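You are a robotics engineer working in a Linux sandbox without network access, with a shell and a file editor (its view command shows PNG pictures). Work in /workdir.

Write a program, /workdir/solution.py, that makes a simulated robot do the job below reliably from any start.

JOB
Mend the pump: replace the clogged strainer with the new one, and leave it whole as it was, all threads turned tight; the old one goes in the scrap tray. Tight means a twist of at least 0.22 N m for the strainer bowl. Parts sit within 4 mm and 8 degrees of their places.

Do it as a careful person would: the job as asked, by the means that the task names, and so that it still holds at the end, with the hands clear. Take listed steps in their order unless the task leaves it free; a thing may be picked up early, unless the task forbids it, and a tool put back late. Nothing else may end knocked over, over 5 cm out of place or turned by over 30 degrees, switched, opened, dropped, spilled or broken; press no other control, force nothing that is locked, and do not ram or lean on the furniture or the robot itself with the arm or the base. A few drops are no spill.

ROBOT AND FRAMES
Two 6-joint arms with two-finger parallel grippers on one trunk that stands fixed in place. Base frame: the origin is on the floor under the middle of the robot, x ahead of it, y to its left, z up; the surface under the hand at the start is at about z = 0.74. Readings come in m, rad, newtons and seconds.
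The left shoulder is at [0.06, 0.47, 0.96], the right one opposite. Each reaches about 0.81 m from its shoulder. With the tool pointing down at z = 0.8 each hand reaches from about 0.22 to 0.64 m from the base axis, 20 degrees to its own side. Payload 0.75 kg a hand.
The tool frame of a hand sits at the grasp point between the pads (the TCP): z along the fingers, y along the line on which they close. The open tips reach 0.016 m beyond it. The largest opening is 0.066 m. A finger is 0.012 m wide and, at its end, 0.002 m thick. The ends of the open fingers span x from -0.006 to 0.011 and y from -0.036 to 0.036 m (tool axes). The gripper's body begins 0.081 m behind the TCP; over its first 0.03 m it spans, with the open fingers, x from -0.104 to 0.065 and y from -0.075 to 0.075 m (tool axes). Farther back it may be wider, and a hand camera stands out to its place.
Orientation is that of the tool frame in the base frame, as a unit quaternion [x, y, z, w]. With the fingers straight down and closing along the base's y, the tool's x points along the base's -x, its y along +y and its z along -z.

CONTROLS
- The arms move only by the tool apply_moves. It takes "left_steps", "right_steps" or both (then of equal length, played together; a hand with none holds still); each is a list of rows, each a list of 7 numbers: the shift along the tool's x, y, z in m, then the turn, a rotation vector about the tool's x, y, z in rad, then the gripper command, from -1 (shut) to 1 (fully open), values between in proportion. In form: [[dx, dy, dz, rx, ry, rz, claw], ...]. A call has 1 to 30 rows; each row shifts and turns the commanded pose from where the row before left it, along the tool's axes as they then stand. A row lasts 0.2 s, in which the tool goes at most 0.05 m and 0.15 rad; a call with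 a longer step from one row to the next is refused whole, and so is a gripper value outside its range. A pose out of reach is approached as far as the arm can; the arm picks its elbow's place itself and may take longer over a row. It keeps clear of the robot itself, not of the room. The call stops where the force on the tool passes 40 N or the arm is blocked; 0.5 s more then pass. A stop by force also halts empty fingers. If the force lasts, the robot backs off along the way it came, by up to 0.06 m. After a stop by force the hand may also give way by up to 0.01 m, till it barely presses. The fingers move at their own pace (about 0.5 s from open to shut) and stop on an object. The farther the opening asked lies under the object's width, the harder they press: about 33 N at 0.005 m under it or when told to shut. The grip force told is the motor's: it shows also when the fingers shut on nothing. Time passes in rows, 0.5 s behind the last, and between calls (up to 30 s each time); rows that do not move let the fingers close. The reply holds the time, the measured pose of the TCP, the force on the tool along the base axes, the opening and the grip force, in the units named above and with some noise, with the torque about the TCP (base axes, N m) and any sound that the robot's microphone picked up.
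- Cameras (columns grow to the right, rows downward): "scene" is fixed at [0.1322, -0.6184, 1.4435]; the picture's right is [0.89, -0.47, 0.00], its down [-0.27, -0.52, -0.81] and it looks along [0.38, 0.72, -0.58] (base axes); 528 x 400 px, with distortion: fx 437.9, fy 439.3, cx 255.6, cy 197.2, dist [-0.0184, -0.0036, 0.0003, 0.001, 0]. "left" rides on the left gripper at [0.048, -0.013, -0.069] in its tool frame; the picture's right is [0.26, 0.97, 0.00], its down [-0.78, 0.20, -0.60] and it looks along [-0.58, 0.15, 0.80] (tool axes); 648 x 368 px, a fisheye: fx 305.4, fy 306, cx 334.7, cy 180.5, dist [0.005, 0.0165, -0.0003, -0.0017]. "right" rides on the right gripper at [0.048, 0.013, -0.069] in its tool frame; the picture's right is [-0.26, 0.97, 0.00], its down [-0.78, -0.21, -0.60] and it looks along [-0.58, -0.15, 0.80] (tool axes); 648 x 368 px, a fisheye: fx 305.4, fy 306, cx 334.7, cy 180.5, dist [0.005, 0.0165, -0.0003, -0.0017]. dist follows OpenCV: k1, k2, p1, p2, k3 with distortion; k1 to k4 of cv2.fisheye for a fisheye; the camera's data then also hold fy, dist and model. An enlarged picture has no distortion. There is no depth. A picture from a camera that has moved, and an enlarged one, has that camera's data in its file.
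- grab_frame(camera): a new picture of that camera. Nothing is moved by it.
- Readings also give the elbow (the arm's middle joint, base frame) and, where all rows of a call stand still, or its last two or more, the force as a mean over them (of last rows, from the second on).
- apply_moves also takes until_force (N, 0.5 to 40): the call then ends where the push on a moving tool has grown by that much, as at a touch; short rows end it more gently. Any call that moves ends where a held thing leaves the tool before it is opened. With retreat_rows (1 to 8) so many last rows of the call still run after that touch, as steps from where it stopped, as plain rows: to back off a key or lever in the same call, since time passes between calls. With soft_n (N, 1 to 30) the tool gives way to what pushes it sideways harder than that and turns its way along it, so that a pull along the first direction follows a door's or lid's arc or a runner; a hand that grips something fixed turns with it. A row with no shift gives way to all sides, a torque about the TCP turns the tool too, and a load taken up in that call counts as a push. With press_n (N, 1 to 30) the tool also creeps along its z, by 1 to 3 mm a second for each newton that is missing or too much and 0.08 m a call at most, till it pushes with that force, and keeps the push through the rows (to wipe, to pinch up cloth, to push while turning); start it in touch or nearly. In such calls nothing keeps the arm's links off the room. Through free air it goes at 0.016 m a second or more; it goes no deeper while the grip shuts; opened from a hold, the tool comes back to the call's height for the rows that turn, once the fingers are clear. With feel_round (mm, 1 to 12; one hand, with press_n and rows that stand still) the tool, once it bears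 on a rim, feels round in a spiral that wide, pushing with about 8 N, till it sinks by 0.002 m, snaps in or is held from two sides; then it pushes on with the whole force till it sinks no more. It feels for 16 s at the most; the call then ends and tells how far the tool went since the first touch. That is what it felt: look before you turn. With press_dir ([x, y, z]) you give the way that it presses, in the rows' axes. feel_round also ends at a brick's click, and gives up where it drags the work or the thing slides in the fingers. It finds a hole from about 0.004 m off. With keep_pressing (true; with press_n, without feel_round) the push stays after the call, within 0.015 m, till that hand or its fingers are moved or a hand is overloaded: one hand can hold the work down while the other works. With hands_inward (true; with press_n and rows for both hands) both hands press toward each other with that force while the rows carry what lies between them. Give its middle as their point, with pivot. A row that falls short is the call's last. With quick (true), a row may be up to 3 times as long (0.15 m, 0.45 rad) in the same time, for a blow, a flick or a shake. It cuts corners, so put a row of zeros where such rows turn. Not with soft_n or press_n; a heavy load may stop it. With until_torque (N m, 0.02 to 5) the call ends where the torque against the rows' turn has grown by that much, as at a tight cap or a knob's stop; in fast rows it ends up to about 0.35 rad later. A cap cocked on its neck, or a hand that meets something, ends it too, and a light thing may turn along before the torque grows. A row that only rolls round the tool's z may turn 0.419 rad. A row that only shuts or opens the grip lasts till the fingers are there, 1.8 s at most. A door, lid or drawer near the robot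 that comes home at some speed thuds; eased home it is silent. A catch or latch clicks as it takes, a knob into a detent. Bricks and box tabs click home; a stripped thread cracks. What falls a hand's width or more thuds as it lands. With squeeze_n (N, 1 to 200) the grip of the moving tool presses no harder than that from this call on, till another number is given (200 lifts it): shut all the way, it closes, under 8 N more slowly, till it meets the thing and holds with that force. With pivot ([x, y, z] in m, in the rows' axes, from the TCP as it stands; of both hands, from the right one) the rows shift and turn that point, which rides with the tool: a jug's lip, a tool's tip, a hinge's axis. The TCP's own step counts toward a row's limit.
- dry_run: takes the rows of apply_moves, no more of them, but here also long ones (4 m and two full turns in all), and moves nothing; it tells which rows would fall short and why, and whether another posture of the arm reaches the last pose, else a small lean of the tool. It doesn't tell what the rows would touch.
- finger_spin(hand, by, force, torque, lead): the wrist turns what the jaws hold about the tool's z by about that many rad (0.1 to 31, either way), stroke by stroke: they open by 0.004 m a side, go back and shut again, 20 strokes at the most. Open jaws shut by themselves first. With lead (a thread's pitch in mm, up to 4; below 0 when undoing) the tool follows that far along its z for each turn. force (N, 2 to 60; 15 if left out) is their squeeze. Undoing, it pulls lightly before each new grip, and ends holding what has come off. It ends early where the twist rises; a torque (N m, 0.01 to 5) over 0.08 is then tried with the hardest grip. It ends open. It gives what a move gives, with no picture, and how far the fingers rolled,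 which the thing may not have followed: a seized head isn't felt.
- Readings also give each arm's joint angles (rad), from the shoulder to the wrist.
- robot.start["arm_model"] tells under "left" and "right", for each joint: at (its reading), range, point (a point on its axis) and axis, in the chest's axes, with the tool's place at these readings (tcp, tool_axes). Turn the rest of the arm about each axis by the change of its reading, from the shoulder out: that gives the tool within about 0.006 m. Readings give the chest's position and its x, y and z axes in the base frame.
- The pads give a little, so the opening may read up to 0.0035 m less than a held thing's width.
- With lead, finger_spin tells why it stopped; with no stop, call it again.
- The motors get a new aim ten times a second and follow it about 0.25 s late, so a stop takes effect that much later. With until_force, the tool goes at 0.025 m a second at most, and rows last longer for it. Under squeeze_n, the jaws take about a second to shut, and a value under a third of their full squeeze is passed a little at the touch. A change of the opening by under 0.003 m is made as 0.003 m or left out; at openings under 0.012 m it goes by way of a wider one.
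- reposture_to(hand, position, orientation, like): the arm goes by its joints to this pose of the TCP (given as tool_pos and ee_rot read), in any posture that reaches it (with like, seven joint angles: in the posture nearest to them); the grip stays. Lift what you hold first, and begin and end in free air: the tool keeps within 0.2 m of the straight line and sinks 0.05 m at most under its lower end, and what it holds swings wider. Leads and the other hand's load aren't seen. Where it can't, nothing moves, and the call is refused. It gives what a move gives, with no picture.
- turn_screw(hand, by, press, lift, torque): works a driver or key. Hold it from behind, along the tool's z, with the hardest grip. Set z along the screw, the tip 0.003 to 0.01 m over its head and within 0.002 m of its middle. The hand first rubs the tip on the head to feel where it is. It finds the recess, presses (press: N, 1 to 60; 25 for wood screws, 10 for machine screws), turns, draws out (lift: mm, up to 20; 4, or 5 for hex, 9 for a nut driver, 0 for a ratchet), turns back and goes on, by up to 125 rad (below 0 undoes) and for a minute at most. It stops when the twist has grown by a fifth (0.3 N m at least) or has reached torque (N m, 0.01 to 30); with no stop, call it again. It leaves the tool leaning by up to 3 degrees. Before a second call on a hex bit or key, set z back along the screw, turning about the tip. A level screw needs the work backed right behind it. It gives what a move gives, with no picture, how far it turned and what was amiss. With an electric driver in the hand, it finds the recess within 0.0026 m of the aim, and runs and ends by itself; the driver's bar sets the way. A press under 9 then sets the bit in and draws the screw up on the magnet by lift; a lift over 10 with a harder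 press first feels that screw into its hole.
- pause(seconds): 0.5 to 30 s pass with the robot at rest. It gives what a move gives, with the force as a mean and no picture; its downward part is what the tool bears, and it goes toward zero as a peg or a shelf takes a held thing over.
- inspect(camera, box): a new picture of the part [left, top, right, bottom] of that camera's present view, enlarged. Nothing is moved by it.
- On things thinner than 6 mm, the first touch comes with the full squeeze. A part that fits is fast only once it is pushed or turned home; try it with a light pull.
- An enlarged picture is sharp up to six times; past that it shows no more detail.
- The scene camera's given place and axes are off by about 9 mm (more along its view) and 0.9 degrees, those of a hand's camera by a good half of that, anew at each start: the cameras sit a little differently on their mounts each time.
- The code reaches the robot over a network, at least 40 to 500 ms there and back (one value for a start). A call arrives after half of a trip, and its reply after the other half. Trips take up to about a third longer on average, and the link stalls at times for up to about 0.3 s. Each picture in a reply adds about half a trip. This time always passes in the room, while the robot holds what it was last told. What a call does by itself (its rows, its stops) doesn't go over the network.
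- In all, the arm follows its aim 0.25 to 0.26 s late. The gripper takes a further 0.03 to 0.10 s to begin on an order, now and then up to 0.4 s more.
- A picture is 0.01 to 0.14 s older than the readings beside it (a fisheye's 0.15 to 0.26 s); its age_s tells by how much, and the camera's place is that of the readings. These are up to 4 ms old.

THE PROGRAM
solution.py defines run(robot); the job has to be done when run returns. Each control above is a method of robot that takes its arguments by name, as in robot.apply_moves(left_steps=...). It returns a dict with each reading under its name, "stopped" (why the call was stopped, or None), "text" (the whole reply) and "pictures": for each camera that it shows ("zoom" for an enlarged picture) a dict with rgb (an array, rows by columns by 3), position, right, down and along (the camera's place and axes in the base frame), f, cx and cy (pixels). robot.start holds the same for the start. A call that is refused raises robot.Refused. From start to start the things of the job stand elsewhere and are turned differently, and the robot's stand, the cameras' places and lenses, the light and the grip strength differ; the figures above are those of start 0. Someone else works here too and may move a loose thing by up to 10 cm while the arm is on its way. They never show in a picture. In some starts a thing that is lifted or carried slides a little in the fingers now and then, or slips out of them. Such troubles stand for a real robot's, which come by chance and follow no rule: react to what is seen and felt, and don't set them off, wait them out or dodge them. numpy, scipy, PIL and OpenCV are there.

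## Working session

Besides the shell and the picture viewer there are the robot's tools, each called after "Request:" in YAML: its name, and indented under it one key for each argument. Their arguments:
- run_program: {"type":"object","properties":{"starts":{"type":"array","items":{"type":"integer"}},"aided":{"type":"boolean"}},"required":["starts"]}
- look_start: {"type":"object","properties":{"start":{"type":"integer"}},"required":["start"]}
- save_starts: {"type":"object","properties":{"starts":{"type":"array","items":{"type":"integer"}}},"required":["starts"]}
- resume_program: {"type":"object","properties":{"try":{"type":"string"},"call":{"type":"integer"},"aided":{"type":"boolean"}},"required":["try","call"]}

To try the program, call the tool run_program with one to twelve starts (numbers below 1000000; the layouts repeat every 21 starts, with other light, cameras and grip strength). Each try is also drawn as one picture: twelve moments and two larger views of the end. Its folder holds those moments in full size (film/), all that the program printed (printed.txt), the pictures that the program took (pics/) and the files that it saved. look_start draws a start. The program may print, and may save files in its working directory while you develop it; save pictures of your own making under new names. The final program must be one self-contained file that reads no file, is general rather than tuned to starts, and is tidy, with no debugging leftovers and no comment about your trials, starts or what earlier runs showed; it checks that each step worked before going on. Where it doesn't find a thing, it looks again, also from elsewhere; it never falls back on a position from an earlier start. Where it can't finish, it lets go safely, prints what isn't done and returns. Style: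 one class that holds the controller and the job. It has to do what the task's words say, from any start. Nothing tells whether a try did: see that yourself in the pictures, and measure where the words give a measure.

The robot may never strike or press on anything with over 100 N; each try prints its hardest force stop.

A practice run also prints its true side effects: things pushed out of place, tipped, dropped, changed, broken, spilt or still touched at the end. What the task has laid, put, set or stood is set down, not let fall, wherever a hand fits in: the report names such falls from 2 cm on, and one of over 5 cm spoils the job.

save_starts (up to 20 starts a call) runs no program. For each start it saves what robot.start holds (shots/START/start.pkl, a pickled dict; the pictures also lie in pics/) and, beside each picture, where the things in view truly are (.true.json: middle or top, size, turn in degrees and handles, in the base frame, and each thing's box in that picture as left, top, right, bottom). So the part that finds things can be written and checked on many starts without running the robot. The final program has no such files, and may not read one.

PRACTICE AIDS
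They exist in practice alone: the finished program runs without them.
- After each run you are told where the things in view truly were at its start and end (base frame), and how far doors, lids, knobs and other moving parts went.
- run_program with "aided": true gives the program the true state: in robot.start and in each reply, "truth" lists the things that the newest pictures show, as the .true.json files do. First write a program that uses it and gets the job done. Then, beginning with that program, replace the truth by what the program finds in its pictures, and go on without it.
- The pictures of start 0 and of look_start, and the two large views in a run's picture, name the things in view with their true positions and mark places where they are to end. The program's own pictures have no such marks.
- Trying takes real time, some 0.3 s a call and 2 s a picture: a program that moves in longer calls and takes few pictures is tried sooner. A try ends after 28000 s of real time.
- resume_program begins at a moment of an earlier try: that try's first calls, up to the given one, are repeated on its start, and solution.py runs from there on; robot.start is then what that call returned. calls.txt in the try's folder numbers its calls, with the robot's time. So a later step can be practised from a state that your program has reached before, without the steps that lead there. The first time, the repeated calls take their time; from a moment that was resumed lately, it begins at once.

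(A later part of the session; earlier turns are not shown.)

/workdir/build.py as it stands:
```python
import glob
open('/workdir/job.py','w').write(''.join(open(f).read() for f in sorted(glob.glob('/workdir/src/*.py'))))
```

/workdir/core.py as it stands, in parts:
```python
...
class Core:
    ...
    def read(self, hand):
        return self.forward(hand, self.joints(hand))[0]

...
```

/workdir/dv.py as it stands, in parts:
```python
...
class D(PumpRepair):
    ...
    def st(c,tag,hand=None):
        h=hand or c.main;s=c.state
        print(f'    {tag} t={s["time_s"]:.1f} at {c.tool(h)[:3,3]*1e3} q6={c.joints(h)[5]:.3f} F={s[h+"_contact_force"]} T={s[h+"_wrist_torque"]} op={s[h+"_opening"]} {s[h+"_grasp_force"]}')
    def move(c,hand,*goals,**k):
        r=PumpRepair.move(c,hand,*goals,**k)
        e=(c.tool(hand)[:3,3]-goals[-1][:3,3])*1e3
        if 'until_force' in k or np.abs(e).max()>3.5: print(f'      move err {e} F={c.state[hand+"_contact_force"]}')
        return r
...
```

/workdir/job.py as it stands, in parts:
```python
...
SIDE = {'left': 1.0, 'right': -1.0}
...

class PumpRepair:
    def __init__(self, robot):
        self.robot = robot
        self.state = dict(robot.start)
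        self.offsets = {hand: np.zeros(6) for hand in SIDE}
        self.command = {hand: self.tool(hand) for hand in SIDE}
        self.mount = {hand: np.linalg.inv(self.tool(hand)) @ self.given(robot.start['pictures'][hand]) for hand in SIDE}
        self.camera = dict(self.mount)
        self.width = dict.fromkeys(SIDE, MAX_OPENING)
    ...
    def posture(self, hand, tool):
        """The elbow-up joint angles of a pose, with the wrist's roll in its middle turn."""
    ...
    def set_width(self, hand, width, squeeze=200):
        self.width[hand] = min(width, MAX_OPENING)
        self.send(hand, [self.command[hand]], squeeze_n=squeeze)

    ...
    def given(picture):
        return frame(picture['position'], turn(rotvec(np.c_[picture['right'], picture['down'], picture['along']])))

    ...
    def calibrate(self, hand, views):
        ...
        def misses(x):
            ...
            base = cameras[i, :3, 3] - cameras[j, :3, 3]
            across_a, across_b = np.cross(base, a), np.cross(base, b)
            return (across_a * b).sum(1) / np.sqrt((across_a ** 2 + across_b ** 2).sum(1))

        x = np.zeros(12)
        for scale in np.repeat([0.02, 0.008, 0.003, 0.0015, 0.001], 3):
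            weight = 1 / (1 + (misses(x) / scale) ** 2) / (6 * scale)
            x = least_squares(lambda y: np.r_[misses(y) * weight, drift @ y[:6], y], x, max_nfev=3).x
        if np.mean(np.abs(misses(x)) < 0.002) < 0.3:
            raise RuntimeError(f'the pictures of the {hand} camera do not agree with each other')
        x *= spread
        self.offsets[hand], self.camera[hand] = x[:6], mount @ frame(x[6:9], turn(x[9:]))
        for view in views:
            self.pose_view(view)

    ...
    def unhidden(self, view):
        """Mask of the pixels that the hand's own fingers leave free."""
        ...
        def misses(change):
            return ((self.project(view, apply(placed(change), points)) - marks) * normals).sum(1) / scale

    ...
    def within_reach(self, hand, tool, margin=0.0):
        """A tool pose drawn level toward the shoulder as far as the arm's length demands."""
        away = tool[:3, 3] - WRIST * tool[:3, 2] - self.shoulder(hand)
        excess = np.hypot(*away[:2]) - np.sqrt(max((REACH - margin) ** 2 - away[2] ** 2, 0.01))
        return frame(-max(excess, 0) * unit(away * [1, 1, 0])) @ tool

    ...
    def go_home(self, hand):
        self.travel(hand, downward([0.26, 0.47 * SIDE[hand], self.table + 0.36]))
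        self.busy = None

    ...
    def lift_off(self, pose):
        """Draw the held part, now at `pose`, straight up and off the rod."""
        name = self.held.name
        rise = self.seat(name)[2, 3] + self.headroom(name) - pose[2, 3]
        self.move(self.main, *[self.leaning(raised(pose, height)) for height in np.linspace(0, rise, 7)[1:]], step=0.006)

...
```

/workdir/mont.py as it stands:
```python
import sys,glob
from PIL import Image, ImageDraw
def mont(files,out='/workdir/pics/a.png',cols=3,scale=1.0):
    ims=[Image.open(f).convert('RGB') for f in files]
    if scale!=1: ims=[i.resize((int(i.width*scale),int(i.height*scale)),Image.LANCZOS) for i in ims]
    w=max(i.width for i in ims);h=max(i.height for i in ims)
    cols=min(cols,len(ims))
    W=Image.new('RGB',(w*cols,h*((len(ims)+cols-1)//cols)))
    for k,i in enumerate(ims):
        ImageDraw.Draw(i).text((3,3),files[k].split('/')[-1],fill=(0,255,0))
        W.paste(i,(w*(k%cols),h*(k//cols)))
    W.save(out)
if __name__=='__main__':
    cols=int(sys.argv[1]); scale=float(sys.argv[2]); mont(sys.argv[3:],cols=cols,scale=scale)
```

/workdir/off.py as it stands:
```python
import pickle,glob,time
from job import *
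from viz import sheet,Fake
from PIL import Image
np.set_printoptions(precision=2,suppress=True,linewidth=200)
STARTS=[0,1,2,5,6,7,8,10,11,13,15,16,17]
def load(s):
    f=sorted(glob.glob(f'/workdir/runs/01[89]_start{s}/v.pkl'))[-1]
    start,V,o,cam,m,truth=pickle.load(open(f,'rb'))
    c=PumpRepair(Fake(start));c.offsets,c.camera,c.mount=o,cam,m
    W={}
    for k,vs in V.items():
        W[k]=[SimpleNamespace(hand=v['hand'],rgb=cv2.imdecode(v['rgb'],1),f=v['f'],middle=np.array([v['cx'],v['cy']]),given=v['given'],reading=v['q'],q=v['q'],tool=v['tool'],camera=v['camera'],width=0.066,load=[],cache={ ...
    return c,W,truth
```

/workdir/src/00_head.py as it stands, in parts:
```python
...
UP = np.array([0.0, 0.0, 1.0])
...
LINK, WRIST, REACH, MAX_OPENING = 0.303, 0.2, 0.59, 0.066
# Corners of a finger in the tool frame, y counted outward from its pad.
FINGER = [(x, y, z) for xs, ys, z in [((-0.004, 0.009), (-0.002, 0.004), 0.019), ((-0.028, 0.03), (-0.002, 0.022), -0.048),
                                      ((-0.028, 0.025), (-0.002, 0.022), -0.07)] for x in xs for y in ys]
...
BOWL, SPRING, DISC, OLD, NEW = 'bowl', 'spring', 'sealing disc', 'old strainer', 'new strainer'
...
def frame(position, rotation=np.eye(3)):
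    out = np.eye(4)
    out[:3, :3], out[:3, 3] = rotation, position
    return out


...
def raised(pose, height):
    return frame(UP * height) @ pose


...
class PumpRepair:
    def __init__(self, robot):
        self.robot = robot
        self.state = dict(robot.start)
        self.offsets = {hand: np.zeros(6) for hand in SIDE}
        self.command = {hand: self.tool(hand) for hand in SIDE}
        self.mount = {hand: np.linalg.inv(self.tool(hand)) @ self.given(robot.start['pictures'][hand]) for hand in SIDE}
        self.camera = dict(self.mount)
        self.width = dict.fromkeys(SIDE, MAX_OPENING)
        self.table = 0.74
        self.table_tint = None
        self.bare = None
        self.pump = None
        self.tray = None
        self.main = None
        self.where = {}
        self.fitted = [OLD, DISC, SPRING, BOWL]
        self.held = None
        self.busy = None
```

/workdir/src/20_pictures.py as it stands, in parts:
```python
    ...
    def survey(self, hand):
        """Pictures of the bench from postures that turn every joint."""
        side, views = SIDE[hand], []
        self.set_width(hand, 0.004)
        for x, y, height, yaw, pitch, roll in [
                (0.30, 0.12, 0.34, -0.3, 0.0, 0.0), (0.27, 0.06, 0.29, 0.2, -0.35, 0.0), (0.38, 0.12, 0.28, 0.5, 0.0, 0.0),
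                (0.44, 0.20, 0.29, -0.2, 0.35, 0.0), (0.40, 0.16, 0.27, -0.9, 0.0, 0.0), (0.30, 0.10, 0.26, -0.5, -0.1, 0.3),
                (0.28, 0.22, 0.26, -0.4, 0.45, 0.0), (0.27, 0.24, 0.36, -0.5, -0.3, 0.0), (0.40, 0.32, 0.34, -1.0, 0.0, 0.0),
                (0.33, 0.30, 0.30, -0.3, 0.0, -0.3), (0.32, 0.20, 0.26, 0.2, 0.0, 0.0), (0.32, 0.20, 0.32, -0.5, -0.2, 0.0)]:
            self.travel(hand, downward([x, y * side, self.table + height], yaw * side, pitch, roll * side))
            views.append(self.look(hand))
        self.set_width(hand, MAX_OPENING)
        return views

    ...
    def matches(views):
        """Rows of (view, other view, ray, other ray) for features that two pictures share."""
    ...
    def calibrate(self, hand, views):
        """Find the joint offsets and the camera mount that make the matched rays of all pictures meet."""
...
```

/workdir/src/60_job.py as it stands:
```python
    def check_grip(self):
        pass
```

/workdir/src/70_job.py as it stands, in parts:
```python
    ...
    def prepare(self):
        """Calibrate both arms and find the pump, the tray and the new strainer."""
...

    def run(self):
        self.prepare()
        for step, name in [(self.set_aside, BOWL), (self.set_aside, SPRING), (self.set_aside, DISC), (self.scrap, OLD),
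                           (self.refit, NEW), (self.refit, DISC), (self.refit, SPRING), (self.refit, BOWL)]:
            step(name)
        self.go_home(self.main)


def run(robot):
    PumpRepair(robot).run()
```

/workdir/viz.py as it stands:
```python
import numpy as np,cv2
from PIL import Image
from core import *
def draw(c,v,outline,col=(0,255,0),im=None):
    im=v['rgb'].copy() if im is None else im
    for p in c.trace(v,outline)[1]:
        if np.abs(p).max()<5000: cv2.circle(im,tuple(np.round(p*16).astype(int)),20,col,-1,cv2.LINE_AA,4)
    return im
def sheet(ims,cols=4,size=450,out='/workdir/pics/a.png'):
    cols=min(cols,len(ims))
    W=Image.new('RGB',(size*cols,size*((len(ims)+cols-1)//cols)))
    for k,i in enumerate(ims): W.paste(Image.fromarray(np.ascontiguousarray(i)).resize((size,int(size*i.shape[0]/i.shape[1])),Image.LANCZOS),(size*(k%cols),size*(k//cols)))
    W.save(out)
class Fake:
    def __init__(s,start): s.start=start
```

View /workdir/pics/a.png

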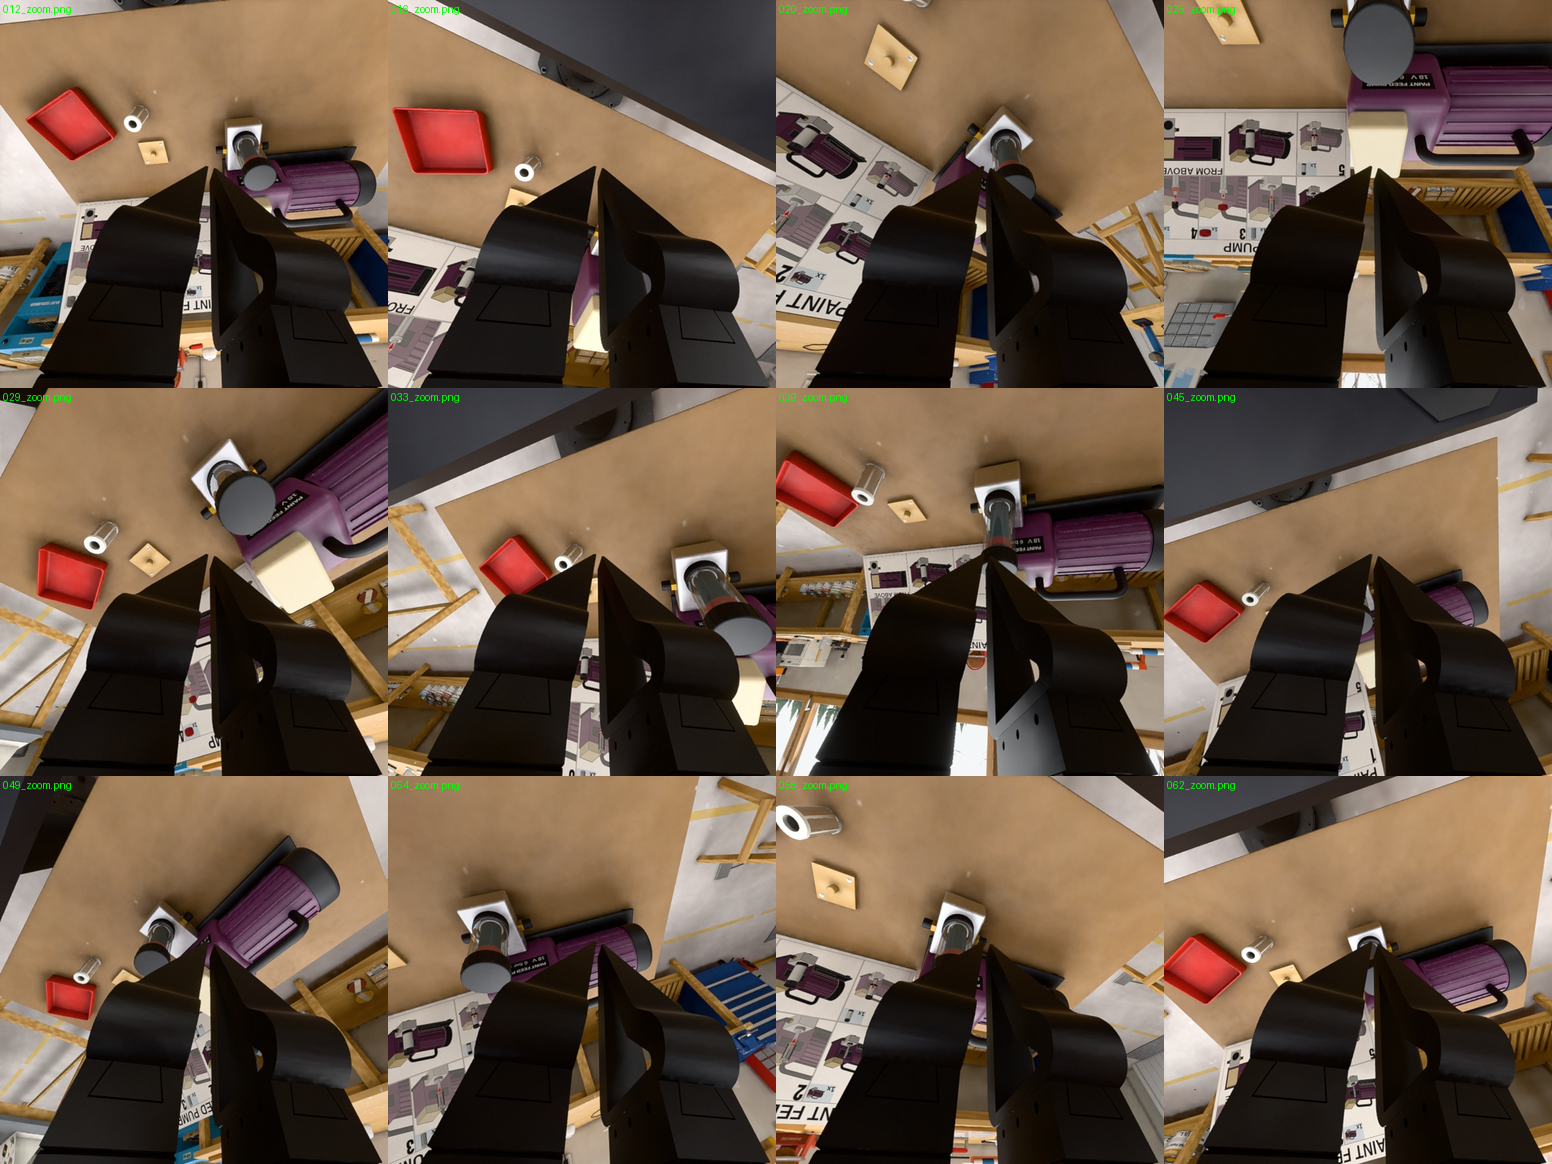

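```bash
cd /workdir && rm src/60_job.py && python3 build.py && wc -l src/* && cat > t9.py <<'E'
from off import *
for s in [1,7]:
  for h in SIDE:
    c,W,t=load(s);o=c.offsets[h].copy();cam=c.camera[h].copy();c.offsets={k:np.zeros(6) for k in SIDE}
    for v in W[h]: v.reading=v.q.copy()
    try:
        print(len(c.matches(W[h])))
        c.calibrate(h,W[h]);print(s,h,np.degrees(c.offsets[h]),np.degrees(o),c.camera[h][:3,3]*1e3,cam[:3,3]*1e3)
    except Exception as e: print(e)
E
python3 t9.py
```

```text
  120 src/00_head.py
  132 src/10_motion.py
  107 src/20_pictures.py
   40 src/30_bench.py
   92 src/31_map.py
   89 src/40_fit.py
  142 src/50_plan.py
   61 src/55_find.py
  193 src/60_hands.py
   62 src/70_job.py
 1038 total
7290
1 left [ 1.96 -0.04  0.03 -4.53 -0.03 -1.57] [ 1.96 -0.04  0.03 -4.53 -0.03 -1.56] [ 58.8  -15.87 -75.33] [ 58.81 -15.95 -75.35]
10719
1 right [ 0.59  0.07  0.05 -1.37  0.94  1.96] [ 0.59  0.07  0.05 -1.37  0.95  1.96] [ 52.8   11.2  -75.56] [ 52.81  11.19 -75.5 ]
8191
7 left [-0.5   0.06 -0.28  1.18 -1.51  2.48] [-0.5   0.06 -0.29  1.18 -1.51  2.47] [ 49.78 -15.15 -66.09] [ 49.78 -15.09 -66.1 ]
6358
7 right [ 1.58  0.12  0.07 -3.64 -0.59 -1.21] [ 1.58  0.13  0.08 -3.64 -0.58 -1.22] [ 51.2   15.53 -66.52] [ 51.36  15.28 -66.42]
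```

```bash
cd /workdir && cat > t10.py <<'E'
from off import *
import json
start=pickle.load(open('runs/020_start1/start.pkl','rb'));c=PumpRepair(Fake(start));V=[]
for f in sorted(glob.glob('runs/020_start1/pics/*zoom.png')):
    j=json.load(open(f[:-3]+'json'));g=c.given(j)
    q=c.posture('left',g@np.linalg.inv(c.mount['left']))
    V.append(SimpleNamespace(hand='left',rgb=np.array(Image.open(f).convert('RGB')),f=j['f'],middle=np.array([j['cx'],j['cy']]),given=g,reading=q,width=0.004,load=[],cache={}))
P=c.matches(V);print(len(P))
d=np.linalg.norm(P[:,2:5]-P[:,5:8],axis=1);print(np.histogram(d,[0,.02,.05,.1,.3,1,2])[0])
import job
src=open('job.py').read().replace("if np.mean(np.abs(misses(x)) < 0.002) < 0.3:","print(np.mean(np.abs(misses(x)) < 0.002),np.degrees(x*spread)[:6],(x*spread)[6:9]*1e3)\n        if False:")
ns={};exec(src,ns);c=ns['PumpRepair'](Fake(start));c.calibrate('left',V)
E
python3 t10.py; sed -n 1,30p runs/020_start1/calls.txt | cut -c1-200
```

```text
3489
[  60   99  174 1073 1872  211]
0.23129836629406708 [ 1.84 -0.01  0.07 -4.26 -0.33 -1.65] [-1.31 -2.32 -5.05]
1 0.9 s reposture_to
2 2.0 s reposture_to
3 9.0 s apply_moves
4 15.9 s apply_moves
5 19.0 s apply_moves
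6 20.4 s apply_moves
7 25.9 s apply_moves
8 27.3 s pause
9 27.6 s inspect
10 32.7 s apply_moves
11 34.1 s pause
12 34.5 s inspect
13 38.5 s apply_moves
14 39.9 s pause
15 40.2 s inspect
16 47.3 s apply_moves
17 48.5 s apply_moves
18 49.9 s pause
19 50.2 s inspect
20 56.5 s apply_moves
21 57.9 s pause
22 58.2 s inspect
23 63.5 s apply_moves
24 64.9 s pause
25 65.2 s inspect
26 72.5 s apply_moves
27 76.4 s apply_moves
28 77.7 s pause
29 78.1 s inspect
30 85.2 s apply_moves
```

```bash
cd /workdir && python3 - <<'E'
p='src/20_pictures.py';s=open(p).read()
s=s.replace("        self.set_width(hand, 0.004)\n","").replace("        self.set_width(hand, MAX_OPENING)\n        return views","        return views")
s=s.replace("if np.mean(np.abs(misses(x)) < 0.002) < 0.3:","if np.sum(np.abs(misses(x)) < 0.002) < max(400, 0.15 * len(pairs)):")
open(p,'w').write(s)
p='src/00_head.py';s=open(p).read()
i=s.index("FINGER = ");j=s.index("# Balls")
s=s[:i]+"""FINGER = [(x, y, z) for xs, out, z in [((-0.004, 0.009), 0.004, 0.019), ((-0.02, 0.018), 0.034, -0.028), ((-0.028, 0.03), 0.024, -0.048),
                                       ((-0.028, 0.025), 0.024, -0.07)] for x in xs for y in (-0.002, out)]
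"""+s[j:]
open(p,'w').write(s)
E
python3 build.py; cat >> t10.py <<'E'
ims=[]
for v in V[:2]:
    im=v.rgb.copy();m=c.unhidden(v)<0.5;im[m]=im[m]//2+np.array([0,60,0],np.uint8);ims.append(im)
c,W,t=load(0)
for v in W['left'][:1]+W['right'][:1]+W['full']:
    im=v.rgb.copy();m=c.unhidden(v)<0.5;im[m]=im[m]//2+np.array([0,60,0],np.uint8);ims.append(im)
sheet(ims,5,360)
E
python3 t10.py
```

```text
3489
[  60   99  174 1073 1872  211]
```

View /workdir/pics/a.png

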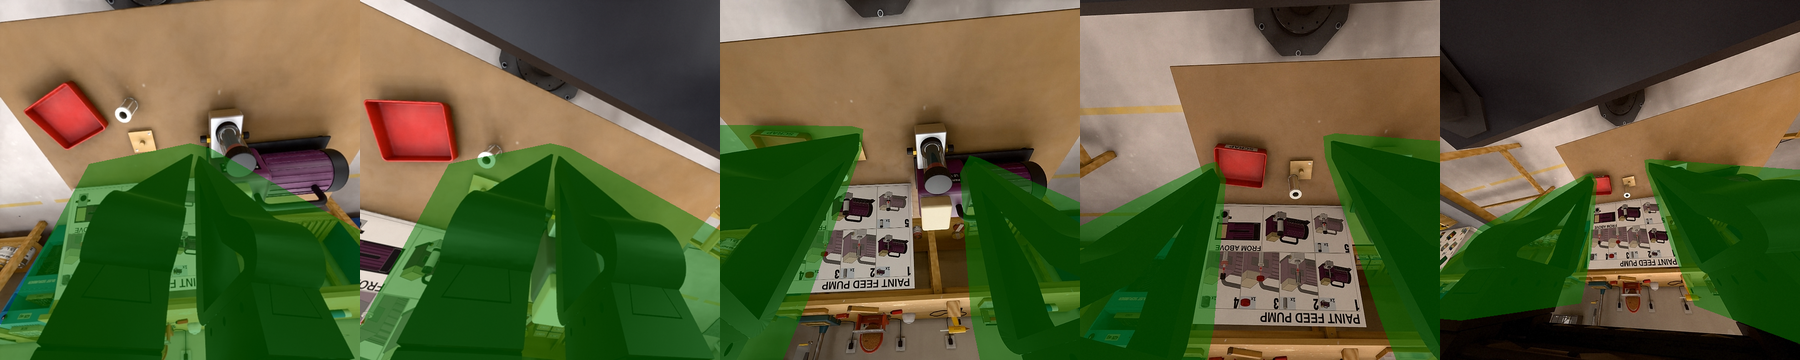

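Request:
run_program:
  starts: [1]
  aided: true

```text
start 1: the program ran to its end; ended at 772 s after 264 calls; force stops 0; side effects: none; picture: runs/021_start1/film.png
truly, at the start (base frame, m): new strainer middle [0.355, -0.013, 0.775], turned -108.0 degrees; sealing disc middle [0.42, 0.2, 0.885], turned -90.0 degrees; strainer bowl middle [0.42, 0.2, 0.86], turned -90.0 degrees; clogged strainer middle [0.42, 0.2, 0.844], turned -90.0 degrees; scrap top [0.369, -0.157, 0.744], turned -69.0 degrees; scrap tray middle [0.369, -0.157, 0.755], turned -69.0 degrees; paint feed pump middle [0.497, 0.315, 0.835], turned -90.0 degrees
truly, at the end (base frame, m): new strainer middle [0.419, 0.199, 0.844], turned -85.0 degrees; sealing disc middle [0.355, 0.191, 0.746], turned -112.0 degrees; strainer bowl middle [0.386, 0.328, 0.804], turned -27.0 degrees; clogged strainer middle [0.372, -0.168, 0.779], turned 55.0 degrees; scrap top [0.369, -0.157, 0.744], turned -69.0 degrees; paint feed pump middle [0.497, 0.315, 0.835], turned -90.0 degrees; scrap tray middle [0.369, -0.157, 0.755], turned -69.0 degrees
1
[231] t=689 pick new strainer left 0.0
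    fit#15 new strainer q=0.86 c=0.97 d=[ 2.89  0.29 -5.85] [-0.01 -0.01] at [351.7  -13.36 812.15] tilt [-0.01  0.  ] true[-3.3  -0.36  2.15] tilt 0
      move err [-1.13 -0.95  4.35] F=[-7.1, 12.2, -1.0]
[240] t=709 slide_on new strainer
    fit#16 new strainer q=0.86 c=0.94 d=[-0.33 -1.01 -1.09] [-1.23 -0.13] at [ 417.46  197.14 1001.72] tilt [-1.31  1.33] true[-1.54 -0.86  0.72] tilt 1
      move err [0.53 0.06 0.26] F=[-1.5, 0.3, -2.5]
      move err [1.14 0.12 0.74] F=[5.9, -3.3, 0.8]
      move err [ 1.39 -0.04  0.72] F=[-4.8, 2.6, -3.5]
      move err [1.36 0.03 0.07] F=[-2.3, 2.7, -2.4]
      move err [ 0.7  -0.1  -0.11] F=[-2.3, 1.5, -1.9]
      move err [ 1.61 -0.07  0.03] F=[-3.2, 2.6, -2.6]
      move err [ 1.42 -0.33  1.63] F=[1.5, -1.8, -0.8]
    fit#17 new strainer q=0.51 c=0.45 d=[-1.62 -0.37 -3.51] [-1.02 -0.03] at [417.53 198.77 876.28] tilt [-1.01  1.12] true[-2.47 -0.23 -2.72] tilt 1
    fit#18 new strainer q=0.77 c=0.77 d=[-0.22 -0.53 -0.09] [-0.02 -0.01] at [417.05 198.47 880.14] tilt [-0.02  0.  ] true[-1.95 -0.53  1.14] tilt 0
[258] t=754 refit sealing disc
[258] t=754 locate sealing disc left
    top sealing disc [306.21 230.53 752.  ] 0.84 n=1
[261] t=763 pick sealing disc left 0.0
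    fit#19 sealing disc q=0.07 c=0.00 d=[15.45  3.01  2.09] [-0. -0.] at [316.53 218.65 754.09] tilt [-0.  0.] true[-38.47  27.65   2.09] tilt 0
Traceback (most recent call last):
  File "solution.py", line 6, in run
    try: c.run()
         ~~~~~^^
  File "/workdir/job.py", line 1031, in run
    step(name)
    ~~~~^^^^^^
  File "/workdir/dv.py", line 75, in g
    return f(c,*a,**k)
  File "/workdir/job.py", line 1015, in refit
    self.regrip(name, [(hand, 0.0)])
    ~~~~~~~~~~~^^^^^^^^^^^^^^^^^^^^^
  File "/workdir/job.py", line 866, in regrip
    self.take(name)
    ~~~~~~~~~^^^^^^
  File "/workdir/job.py", line 860, in take
    self.pick(name, *(hold if hold in options else options[0]))
    ~~~~~~~~~^^^^^^^^^^^^^^^^^^^^^^^^^^^^^^^^^^^^^^^^^^^^^^^^^^
  File "/workdir/dv.py", line 75, in g
    return f(c,*a,**k)
  File "/workdir/job.py", line 817, in pick
    pose = self.reach_for(hand, name, self.stance(hand, self.where[name], grip, name) @ grip, pitch)
  File "/workdir/job.py", line 810, in reach_for
    pose = self.measure(hand, name, pose)
  File "/workdir/job.py", line 761, in measure
    raise RuntimeError(f'the {name} is not where it should be')
RuntimeError: the sealing disc is not where it should be
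```

```bash
cd /workdir && head -75 runs/021_start1/printed.txt | cut -c1-190; python3 mont.py 7 0.8 runs/021_start1/fit*.jpg
```

```text
  cal left [ 1.97 -0.08 -0.03 -4.57  0.02 -1.54] [ 58.54 -16.06 -76.49] [ 44.59 -12.89 -64.56]
  cal right [ 0.58  0.04  0.13 -1.36  0.95  1.94] [ 53.29  11.26 -75.09] [ 46.98  11.62 -69.15]
    top new strainer [352. -12. 810.] 0.79 n=24
[88] t=246 set_aside bowl
    fit#0 bowl q=0.60 c=0.97 d=[-2.1   0.17  3.55] [-0. -0.] at [416.43 199.4  927.55] tilt [-0.  0.] true[-3.57 -0.6   3.55] tilt 0
    roll 2.5 err [ 1.13 -0.5   0.07] t=290.8 at [417.56 198.9  916.81] q6=2.497 F=[10.8, -6.3, 1.8] T=[0.1, 0.57, -0.07] op=0.0506 29.4
    roll -5.0 err [-0.43  0.81 -1.02] t=302.2 at [416.   200.21 915.72] q6=-2.504 F=[-7.0, 4.1, -3.3] T=[-0.1, -0.22, 0.02] op=0.0655 0.0
    roll 5.0 err [ 0.77  1.69 -0.02] t=314.8 at [417.19 201.09 919.11] q6=2.492 F=[0.0, 0.7, -0.4] T=[-0.11, -0.41, 0.03] op=0.0509 30.1
    roll -5.0 err [-0.45  0.12 -0.54] t=326.2 at [415.97 199.52 918.59] q6=-2.505 F=[-1.9, 0.5, -3.5] T=[-0.15, -0.28, 0.05] op=0.066 0.0
    roll 5.0 err [0.82 1.65 0.19] t=338.8 at [417.25 201.05 921.71] q6=2.492 F=[-9.5, 6.7, -7.6] T=[-0.25, -0.27, 0.03] op=0.0504 28.4
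    roll -5.0 err [-0.28 -0.01  0.4 ] t=350.2 at [416.14 199.39 921.92] q6=-2.509 F=[-6.7, 4.0, -3.7] T=[-0.14, -0.28, 0.04] op=0.066 0.1
    roll 5.0 err [1.09 1.21 0.89] t=362.8 at [417.51 200.62 924.8 ] q6=2.486 F=[-2.1, 2.3, 0.5] T=[-0.17, -0.29, -0.01] op=0.0511 29.8
      move err [-0.56  1.07 -7.75] F=[-2.3, 1.8, -16.9]
    roll -5.0 err [0.23 0.08 0.32] t=378.4 at [416.65 199.48 924.23] q6=-2.509 F=[-0.4, -0.2, -0.7] T=[0.05, 0.04, 0.01] op=0.066 0.2
    roll 5.0 err [ 2.12 -0.69  2.87] t=390.9 at [418.54 198.72 929.17] q6=2.492 F=[5.4, -4.1, 2.5] T=[0.2, 0.22, -0.05] op=0.0499 29.7
[125] t=400 put [0.384, 0.328, 0.869] bench
    fit#1 bowl q=0.99 c=0.97 d=[-2.63 -0.21 -0.86] [-1.32 -0.32] at [383.02 328.81 913.51] tilt [-1.24  0.89] true[-2.98  0.81  1.51] tilt 1
      move err [ 2.29 -0.85  4.72] F=[0.5, -1.1, 12.3]
    fit#2 bowl q=0.59 c=0.97 d=[-0.32 -0.16  2.77] [-0.   -0.01] at [383.66 328.08 871.77] tilt [-0. -0.] true[-2.34  0.08  2.77] tilt 0
[138] t=429 set_aside spring
    fit#3 spring q=0.88 c=0.75 d=[ 1.67  0.35 -3.19] [0. 0.] at [417.97 198.67 915.36] tilt [ 0. -0.] true[-3.03 -0.33  0.36] tilt 0
[145] t=448 put [0.384, 0.44, 0.764] bench
    fit#4 spring q=0.74 c=0.25 d=[ 0.39  0.25 -0.55] [-0.88 -0.02] at [385.51 439.72 808.05] tilt [-0.62 -0.46] true[-0.49 -0.28 -1.95] tilt 0
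      move err [ 4.04 -0.41 -1.3 ] F=[6.9, 0.3, -0.6]
    fit#5 spring q=0.79 c=0.52 d=[-2.73 -1.26 -1.12] [-0.  0.] at [383.21 437.1  762.88] tilt [-0. -0.] true[-1.79 -1.9  -1.12] tilt 0
[157] t=476 set_aside sealing disc
    fit#6 sealing disc q=0.87 c=0.81 d=[ 1.   -0.32 -2.2 ] [-0.01 -0.  ] at [417.03 198.55 892.35] tilt [-0.01  0.  ] true[-1.97 -1.45  1.35] tilt 0
[164] t=501 put [0.304, 0.232, 0.752] bench
    fit#7 sealing disc q=0.99 c=0.96 d=[0.05 0.36 0.52] [-0.48 -0.02] at [305.46 231.96 797.09] tilt [-0.18  0.8 ] true[-1.54 -0.04  1.09] tilt 0
    fit#8 sealing disc q=1.00 c=0.97 d=[2.37 1.18 1.05] [-0.01 -0.  ] at [306.21 230.53 753.05] tilt [-0.  0.] true[-1.79 -0.47  1.05] tilt 0
[176] t=523 scrap old strainer
    fit#9 old strainer q=0.77 c=0.74 d=[ 0.28  0.49 -0.13] [-0.02 -0.01] at [417.55 198.77 880.23] tilt [-0.02  0.01] true[-2.45 -1.23  1.23] tilt 0
[183] t=546 put [0.272, 0.072, 0.81] bench
    fit#10 old strainer q=0.97 c=0.95 d=[-0.39 -0.81  0.37] [-0.24  0.06] at [271.64  71.4  856.45] tilt [0.05 0.37] true[-3.36 -0.6   0.45] tilt 0
    fit#11 old strainer q=0.95 c=0.97 d=[2.42 3.13 1.34] [ 0.   -0.02] at [272.16  68.05 811.34] tilt [-0.02  0.02] true[-2.84 -0.95  1.34] tilt 0
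[195] t=572 locate old strainer right
    top old strainer [270.16  68.05 810.  ] 0.87 n=1
[203] t=608 pick old strainer right 0.0
    fit#12 old strainer q=0.98 c=0.97 d=[-0.45 -0.6   0.56] [-0.02  0.  ] at [270.85  68.34 810.56] tilt [ 0.02 -0.02] true[-4.15 -0.66  0.56] tilt 0
[211] t=629 put [0.368, -0.168, 0.814] red
    fit#13 old strainer q=1.00 c=0.96 d=[1.66 1.48 0.04] [-0.43  0.02] at [ 366.56 -166.17  860.57] tilt [-0.28 -0.47] true[-3.44 -1.17 -0.43] tilt 0
    fit#14 old strainer q=0.99 c=0.97 d=[-0.16 -0.49 -0.14] [-0.01 -0.02] at [ 368.19 -168.48  813.86] tilt [ 0.01 -0.02] true[-3.81 -0.48 -0.14] tilt 0
[224] t=659 refit new strainer
[224] t=659 locate new strainer left
    top new strainer [350. -11. 818.] 0.91 n=1
[231] t=689 pick new strainer left 0.0
    fit#15 new strainer q=0.86 c=0.97 d=[ 2.89  0.29 -5.85] [-0.01 -0.01] at [351.7  -13.36 812.15] tilt [-0.01  0.  ] true[-3.3  -0.36  2.15] tilt 0
      move err [-1.13 -0.95  4.35] F=[-7.1, 12.2, -1.0]
[240] t=709 slide_on new strainer
    fit#16 new strainer q=0.86 c=0.94 d=[-0.33 -1.01 -1.09] [-1.23 -0.13] at [ 417.46  197.14 1001.72] tilt [-1.31  1.33] true[-1.54 -0.86  0.72] tilt 1
      move err [0.53 0.06 0.26] F=[-1.5, 0.3, -2.5]
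      move err [1.14 0.12 0.74] F=[5.9, -3.3, 0.8]
      move err [ 1.39 -0.04  0.72] F=[-4.8, 2.6, -3.5]
      move err [1.36 0.03 0.07] F=[-2.3, 2.7, -2.4]
      move err [ 0.7  -0.1  -0.11] F=[-2.3, 1.5, -1.9]
      move err [ 1.61 -0.07  0.03] F=[-3.2, 2.6, -2.6]
      move err [ 1.42 -0.33  1.63] F=[1.5, -1.8, -0.8]
    fit#17 new strainer q=0.51 c=0.45 d=[-1.62 -0.37 -3.51] [-1.02 -0.03] at [417.53 198.77 876.28] tilt [-1.01  1.12] true[-2.47 -0.23 -2.72] tilt 1
    fit#18 new strainer q=0.77 c=0.77 d=[-0.22 -0.53 -0.09] [-0.02 -0.01] at [417.05 198.47 880.14] tilt [-0.02  0.  ] true[-1.95 -0.53  1.14] tilt 0
[258] t=754 refit sealing disc
[258] t=754 locate sealing disc left
    top sealing disc [306.21 230.53 752.  ] 0.84 n=1
[261] t=763 pick sealing disc left 0.0
    fit#19 sealing disc q=0.07 c=0.00 d=[15.45  3.01  2.09] [-0. -0.] at [316.53 218.65 754.09] tilt [-0.  0.] true[-38.47  27.65   2.09] tilt 0
Traceback (most recent call last):
  File "solution.py", line 6, in run
    try: c.run()
         ~~~~~^^
  File "/workdir/job.py", line 1031, in run
    step(name)
    ~~~~^^^^^^
  File "/workdir/dv.py", line 75, in g
    return f(c,*a,**k)
  File "/workdir/job.py", line 1015, in refit
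    self.regrip(name, [(hand, 0.0)])
```

View /workdir/pics/a.png

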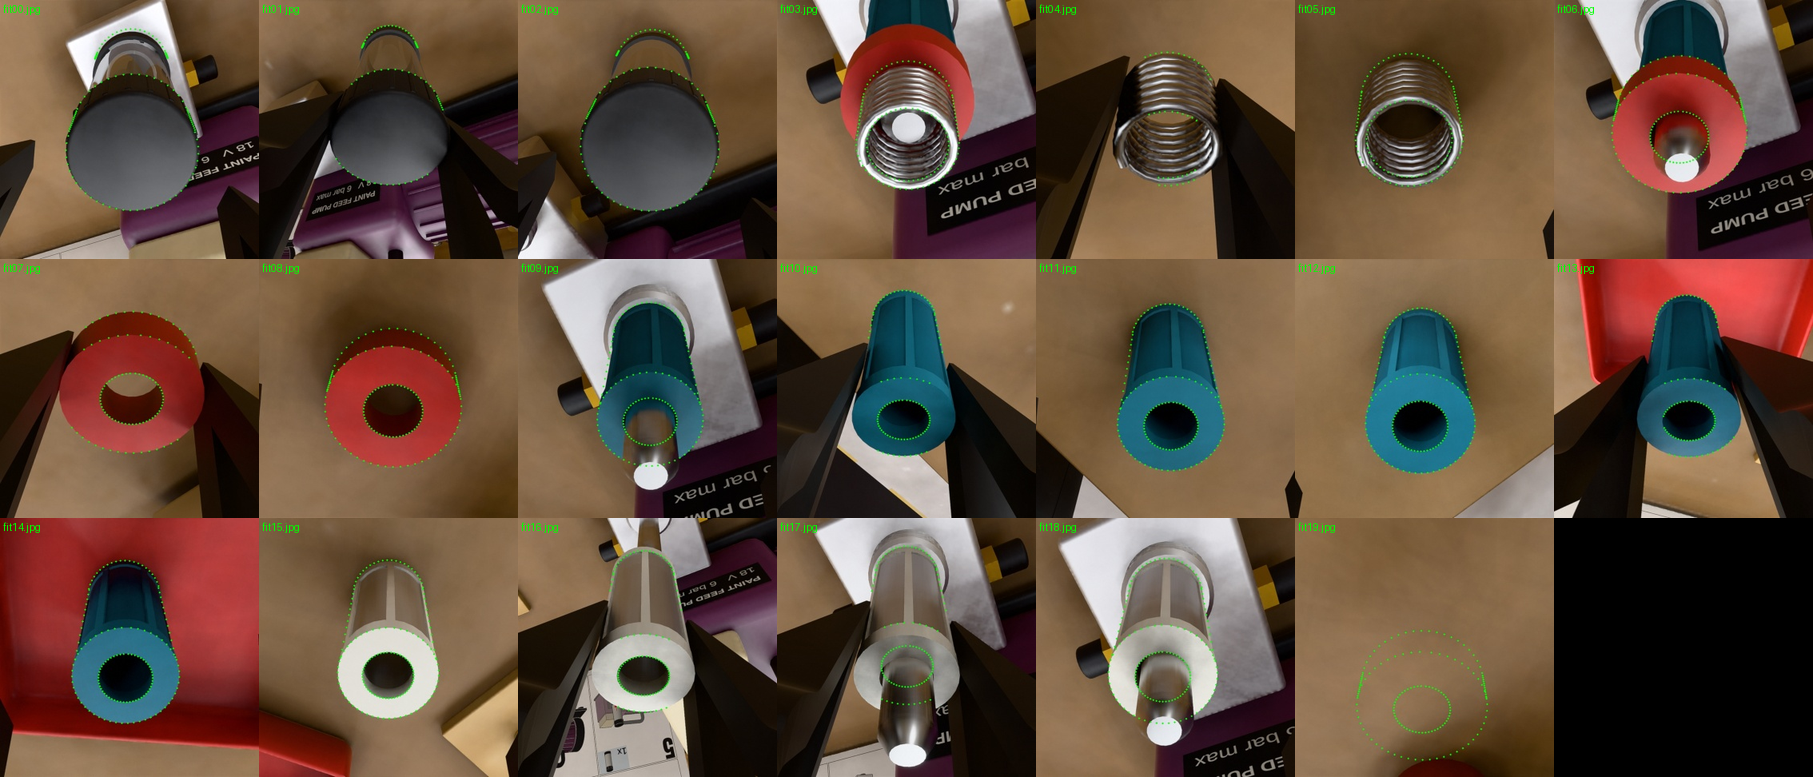

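```bash
cd /workdir && python3 - <<'E'
p='src/00_head.py';s=open(p).read()
s=s.replace("((-0.02, 0.018), 0.034, -0.028)","((-0.015, 0.008), 0.03, -0.032)")
s=s.replace("""        self.busy = None
""","""        self.busy = None
        self.todo = [('set_aside', BOWL), ('set_aside', SPRING), ('set_aside', DISC), ('scrap', OLD),
                     ('refit', NEW), ('refit', DISC), ('refit', SPRING), ('refit', BOWL)]
""")
open(p,'w').write(s)
p='src/70_job.py';s=open(p).read()
i=s.index("    def run(self):");j=s.index("\n\ndef run(robot)")
s=s[:i]+'''    def back_off(self):
        """After a setback, bring the working hand into free air."""
        hand = self.busy
        if self.held:
            pose = self.tool(hand) @ self.held.grip
            on_rod = np.linalg.norm(pose[:2, 3] - self.pump[:2, 3]) < 0.02
            self.lift_off(pose) if on_rod else self.move(hand, self.within_reach(hand, raised(self.tool(hand), 0.03)))
        elif hand:
            self.set_width(hand, MAX_OPENING)
            self.move(hand, self.within_reach(hand, self.tool(hand) @ frame(UP * -0.04)), step=0.01)

    def work(self):
        setbacks = 0
        while self.todo:
            step, name = self.todo[0]
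            try:
                getattr(self, step)(name)
                self.todo, setbacks = self.todo[1:], 0
            except RuntimeError as trouble:
                setbacks += 1
                if setbacks > 4:
                    raise
                print(f'Trying again: {trouble}.')
                self.back_off()
        self.go_home(self.main)

    def run(self):
        self.prepare()
        self.work()
'''+s[j:]
open(p,'w').write(s)
E
python3 build.py; python3 t10.py; cat > solution.py <<'E'
import sys
sys.path.insert(0,'/workdir')
from dv import *
class E(D):
    def tighten(c):
        h=c.main;c.st('stop');print(c.state['text'])
        tool=c.tool(h);c.state.update(c.robot.pause(seconds=1));c.st('pause')
def run(robot):
    c=E(robot,'021_start1');c.todo=c.todo[5:]
    try: c.work()
    except Exception: traceback.print_exc(file=sys.stdout)
E
sed -n 256,260p runs/021_start1/calls.txt
```

```text
3489
[  60   99  174 1073 1872  211]
256 752.6 s apply_moves
257 754.0 s pause
258 754.3 s inspect
259 761.6 s apply_moves
260 763.0 s pause
```

View /workdir/pics/a.png

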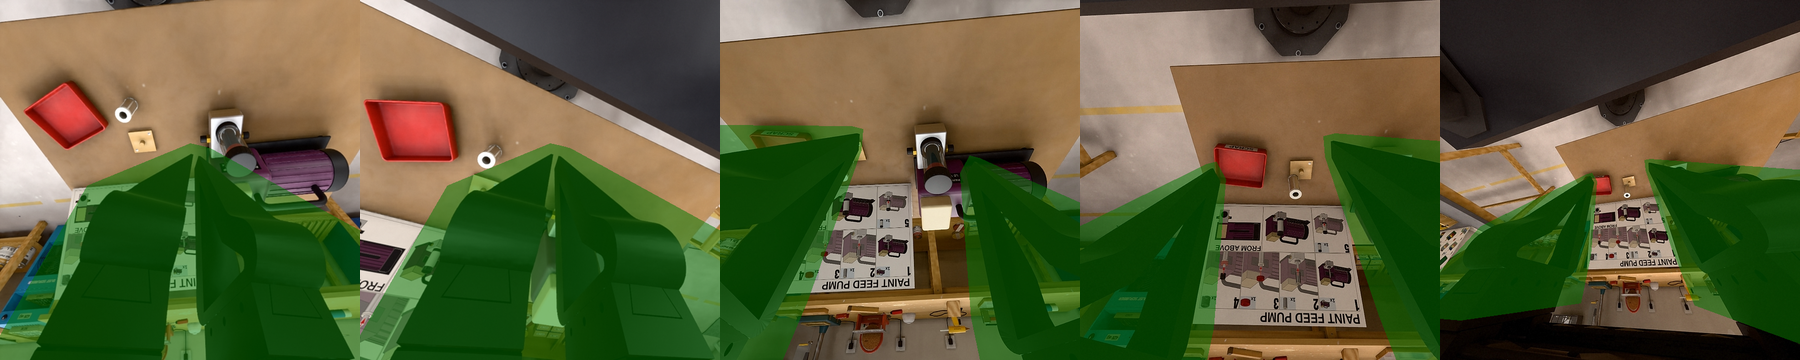

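Request:
resume_program:
  try: "021_start1"
  call: 258
  aided: true

```text
start 1: the program ran to its end; ended at 1128 s after 150 calls; force stops 0; side effects: none; picture: runs/022_start1/film.png
truly, at the start (base frame, m): new strainer middle [0.355, -0.013, 0.775], turned -108.0 degrees; sealing disc middle [0.42, 0.2, 0.885], turned -90.0 degrees; strainer bowl middle [0.42, 0.2, 0.86], turned -90.0 degrees; clogged strainer middle [0.42, 0.2, 0.844], turned -90.0 degrees; scrap top [0.369, -0.157, 0.744], turned -69.0 degrees; scrap tray middle [0.369, -0.157, 0.755], turned -69.0 degrees; paint feed pump middle [0.497, 0.315, 0.835], turned -90.0 degrees
truly, at the end (base frame, m): new strainer middle [0.414, 0.203, 0.844], turned -86.0 degrees; sealing disc middle [0.415, 0.203, 0.885], turned -74.0 degrees; spring middle [0.414, 0.203, 0.903], turned -88.0 degrees; strainer bowl middle [0.414, 0.204, 0.868], turned -65.0 degrees; clogged strainer middle [0.372, -0.168, 0.779], turned 55.0 degrees; scrap top [0.369, -0.157, 0.744], turned -69.0 degrees; paint feed pump middle [0.494, 0.317, 0.835], turned -91.0 degrees
 [-0. -0.] true[-2.47 -0.24  2.69] tilt 0
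[366] t=1027 slide_on bowl
    fit#13 bowl q=0.91 c=0.97 d=[-0.59 -0.48 -0.08] [-0.92 -0.23] at [ 418.83  200.57 1069.01] tilt [-0.65  0.89] true[-4.17  0.57  3.01] tilt 0
      move err [0.7  0.27 0.6 ] F=[-7.7, 5.4, -7.8]
      move err [ 0.48  0.43 -2.86] F=[4.0, -2.6, 0.8]
      move err [ 0.35  0.55 -2.24] F=[4.7, -2.8, 0.3]
      move err [ 0.9  -0.06 -1.  ] F=[9.0, -6.1, 2.4]
      move err [ 1.17 -0.22 -0.29] F=[6.5, -5.5, 0.8]
      move err [ 0.8   0.35 -0.98] F=[-5.8, 3.6, -4.5]
      move err [ 0.24 -0.28 -1.74] F=[5.2, -3.0, -0.5]
      move err [ 1.92 -0.33  5.09] F=[0.6, 0.3, 1.2]
    fit#14 bowl q=0.95 c=0.97 d=[ 0.77 -0.17 -0.06] [ 1.84 -0.28] at [419.85 197.85 936.94] tilt [ 0.94 -0.51] true[-2.15 -1.15  1.94] tilt 2
[385] t=1073 screw_in 
  !! call 386 t=1079.2 apply_moves stopped=stopped in row 22 (left hand): the held thing left the tool; the commanded pose is now the measured one stopped in row 22 (left hand): the held thing left the tool; the commanded pose is now the measured one
Trying again: the bowl slipped out of the fingers.
      move err [ 2.29  0.24 10.7 ] F=[-3.7, 3.0, -3.0]
[388] t=1083 refit bowl
[388] t=1083 locate bowl left
    top bowl [420.13 201.23 877.  ] 0.52 n=1
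Trying again: neither hand can reach the bowl.
      move err [-3.36  3.48  9.4 ] F=[1.8, -1.7, 2.5]
[394] t=1099 refit bowl
[394] t=1099 locate bowl left
    top bowl [421.13 197.23 877.  ] 0.50 n=1
Trying again: neither hand can reach the bowl.
      move err [-2.5   4.23  9.27] F=[-5.2, 4.4, -7.6]
[400] t=1114 refit bowl
[400] t=1114 locate bowl left
    top bowl [420.13 198.23 877.  ] 0.50 n=1
Trying again: neither hand can reach the bowl.
      move err [-2.18  2.62 10.21] F=[5.3, -4.6, 6.0]
[405] t=1122 refit bowl
[405] t=1122 locate bowl left
    top bowl [420.13 198.23 877.  ] 0.50 n=1
Traceback (most recent call last):
  File "solution.py", line 10, in run
    try: c.work()
         ~~~~~~^^
  File "/workdir/job.py", line 1045, in work
    getattr(self, step)(name)
    ~~~~~~~~~~~~~~~~~~~^^^^^^
  File "/workdir/dv.py", line 75, in g
    return f(c,*a,**k)
  File "/workdir/job.py", line 1017, in refit
    self.regrip(name, [(hand, 0.0)])
    ~~~~~~~~~~~^^^^^^^^^^^^^^^^^^^^^
  File "/workdir/job.py", line 868, in regrip
    self.take(name)
    ~~~~~~~~~^^^^^^
  File "/workdir/job.py", line 861, in take
    raise RuntimeError(f'neither hand can reach the {name}')
RuntimeError: neither hand can reach the bowl
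```

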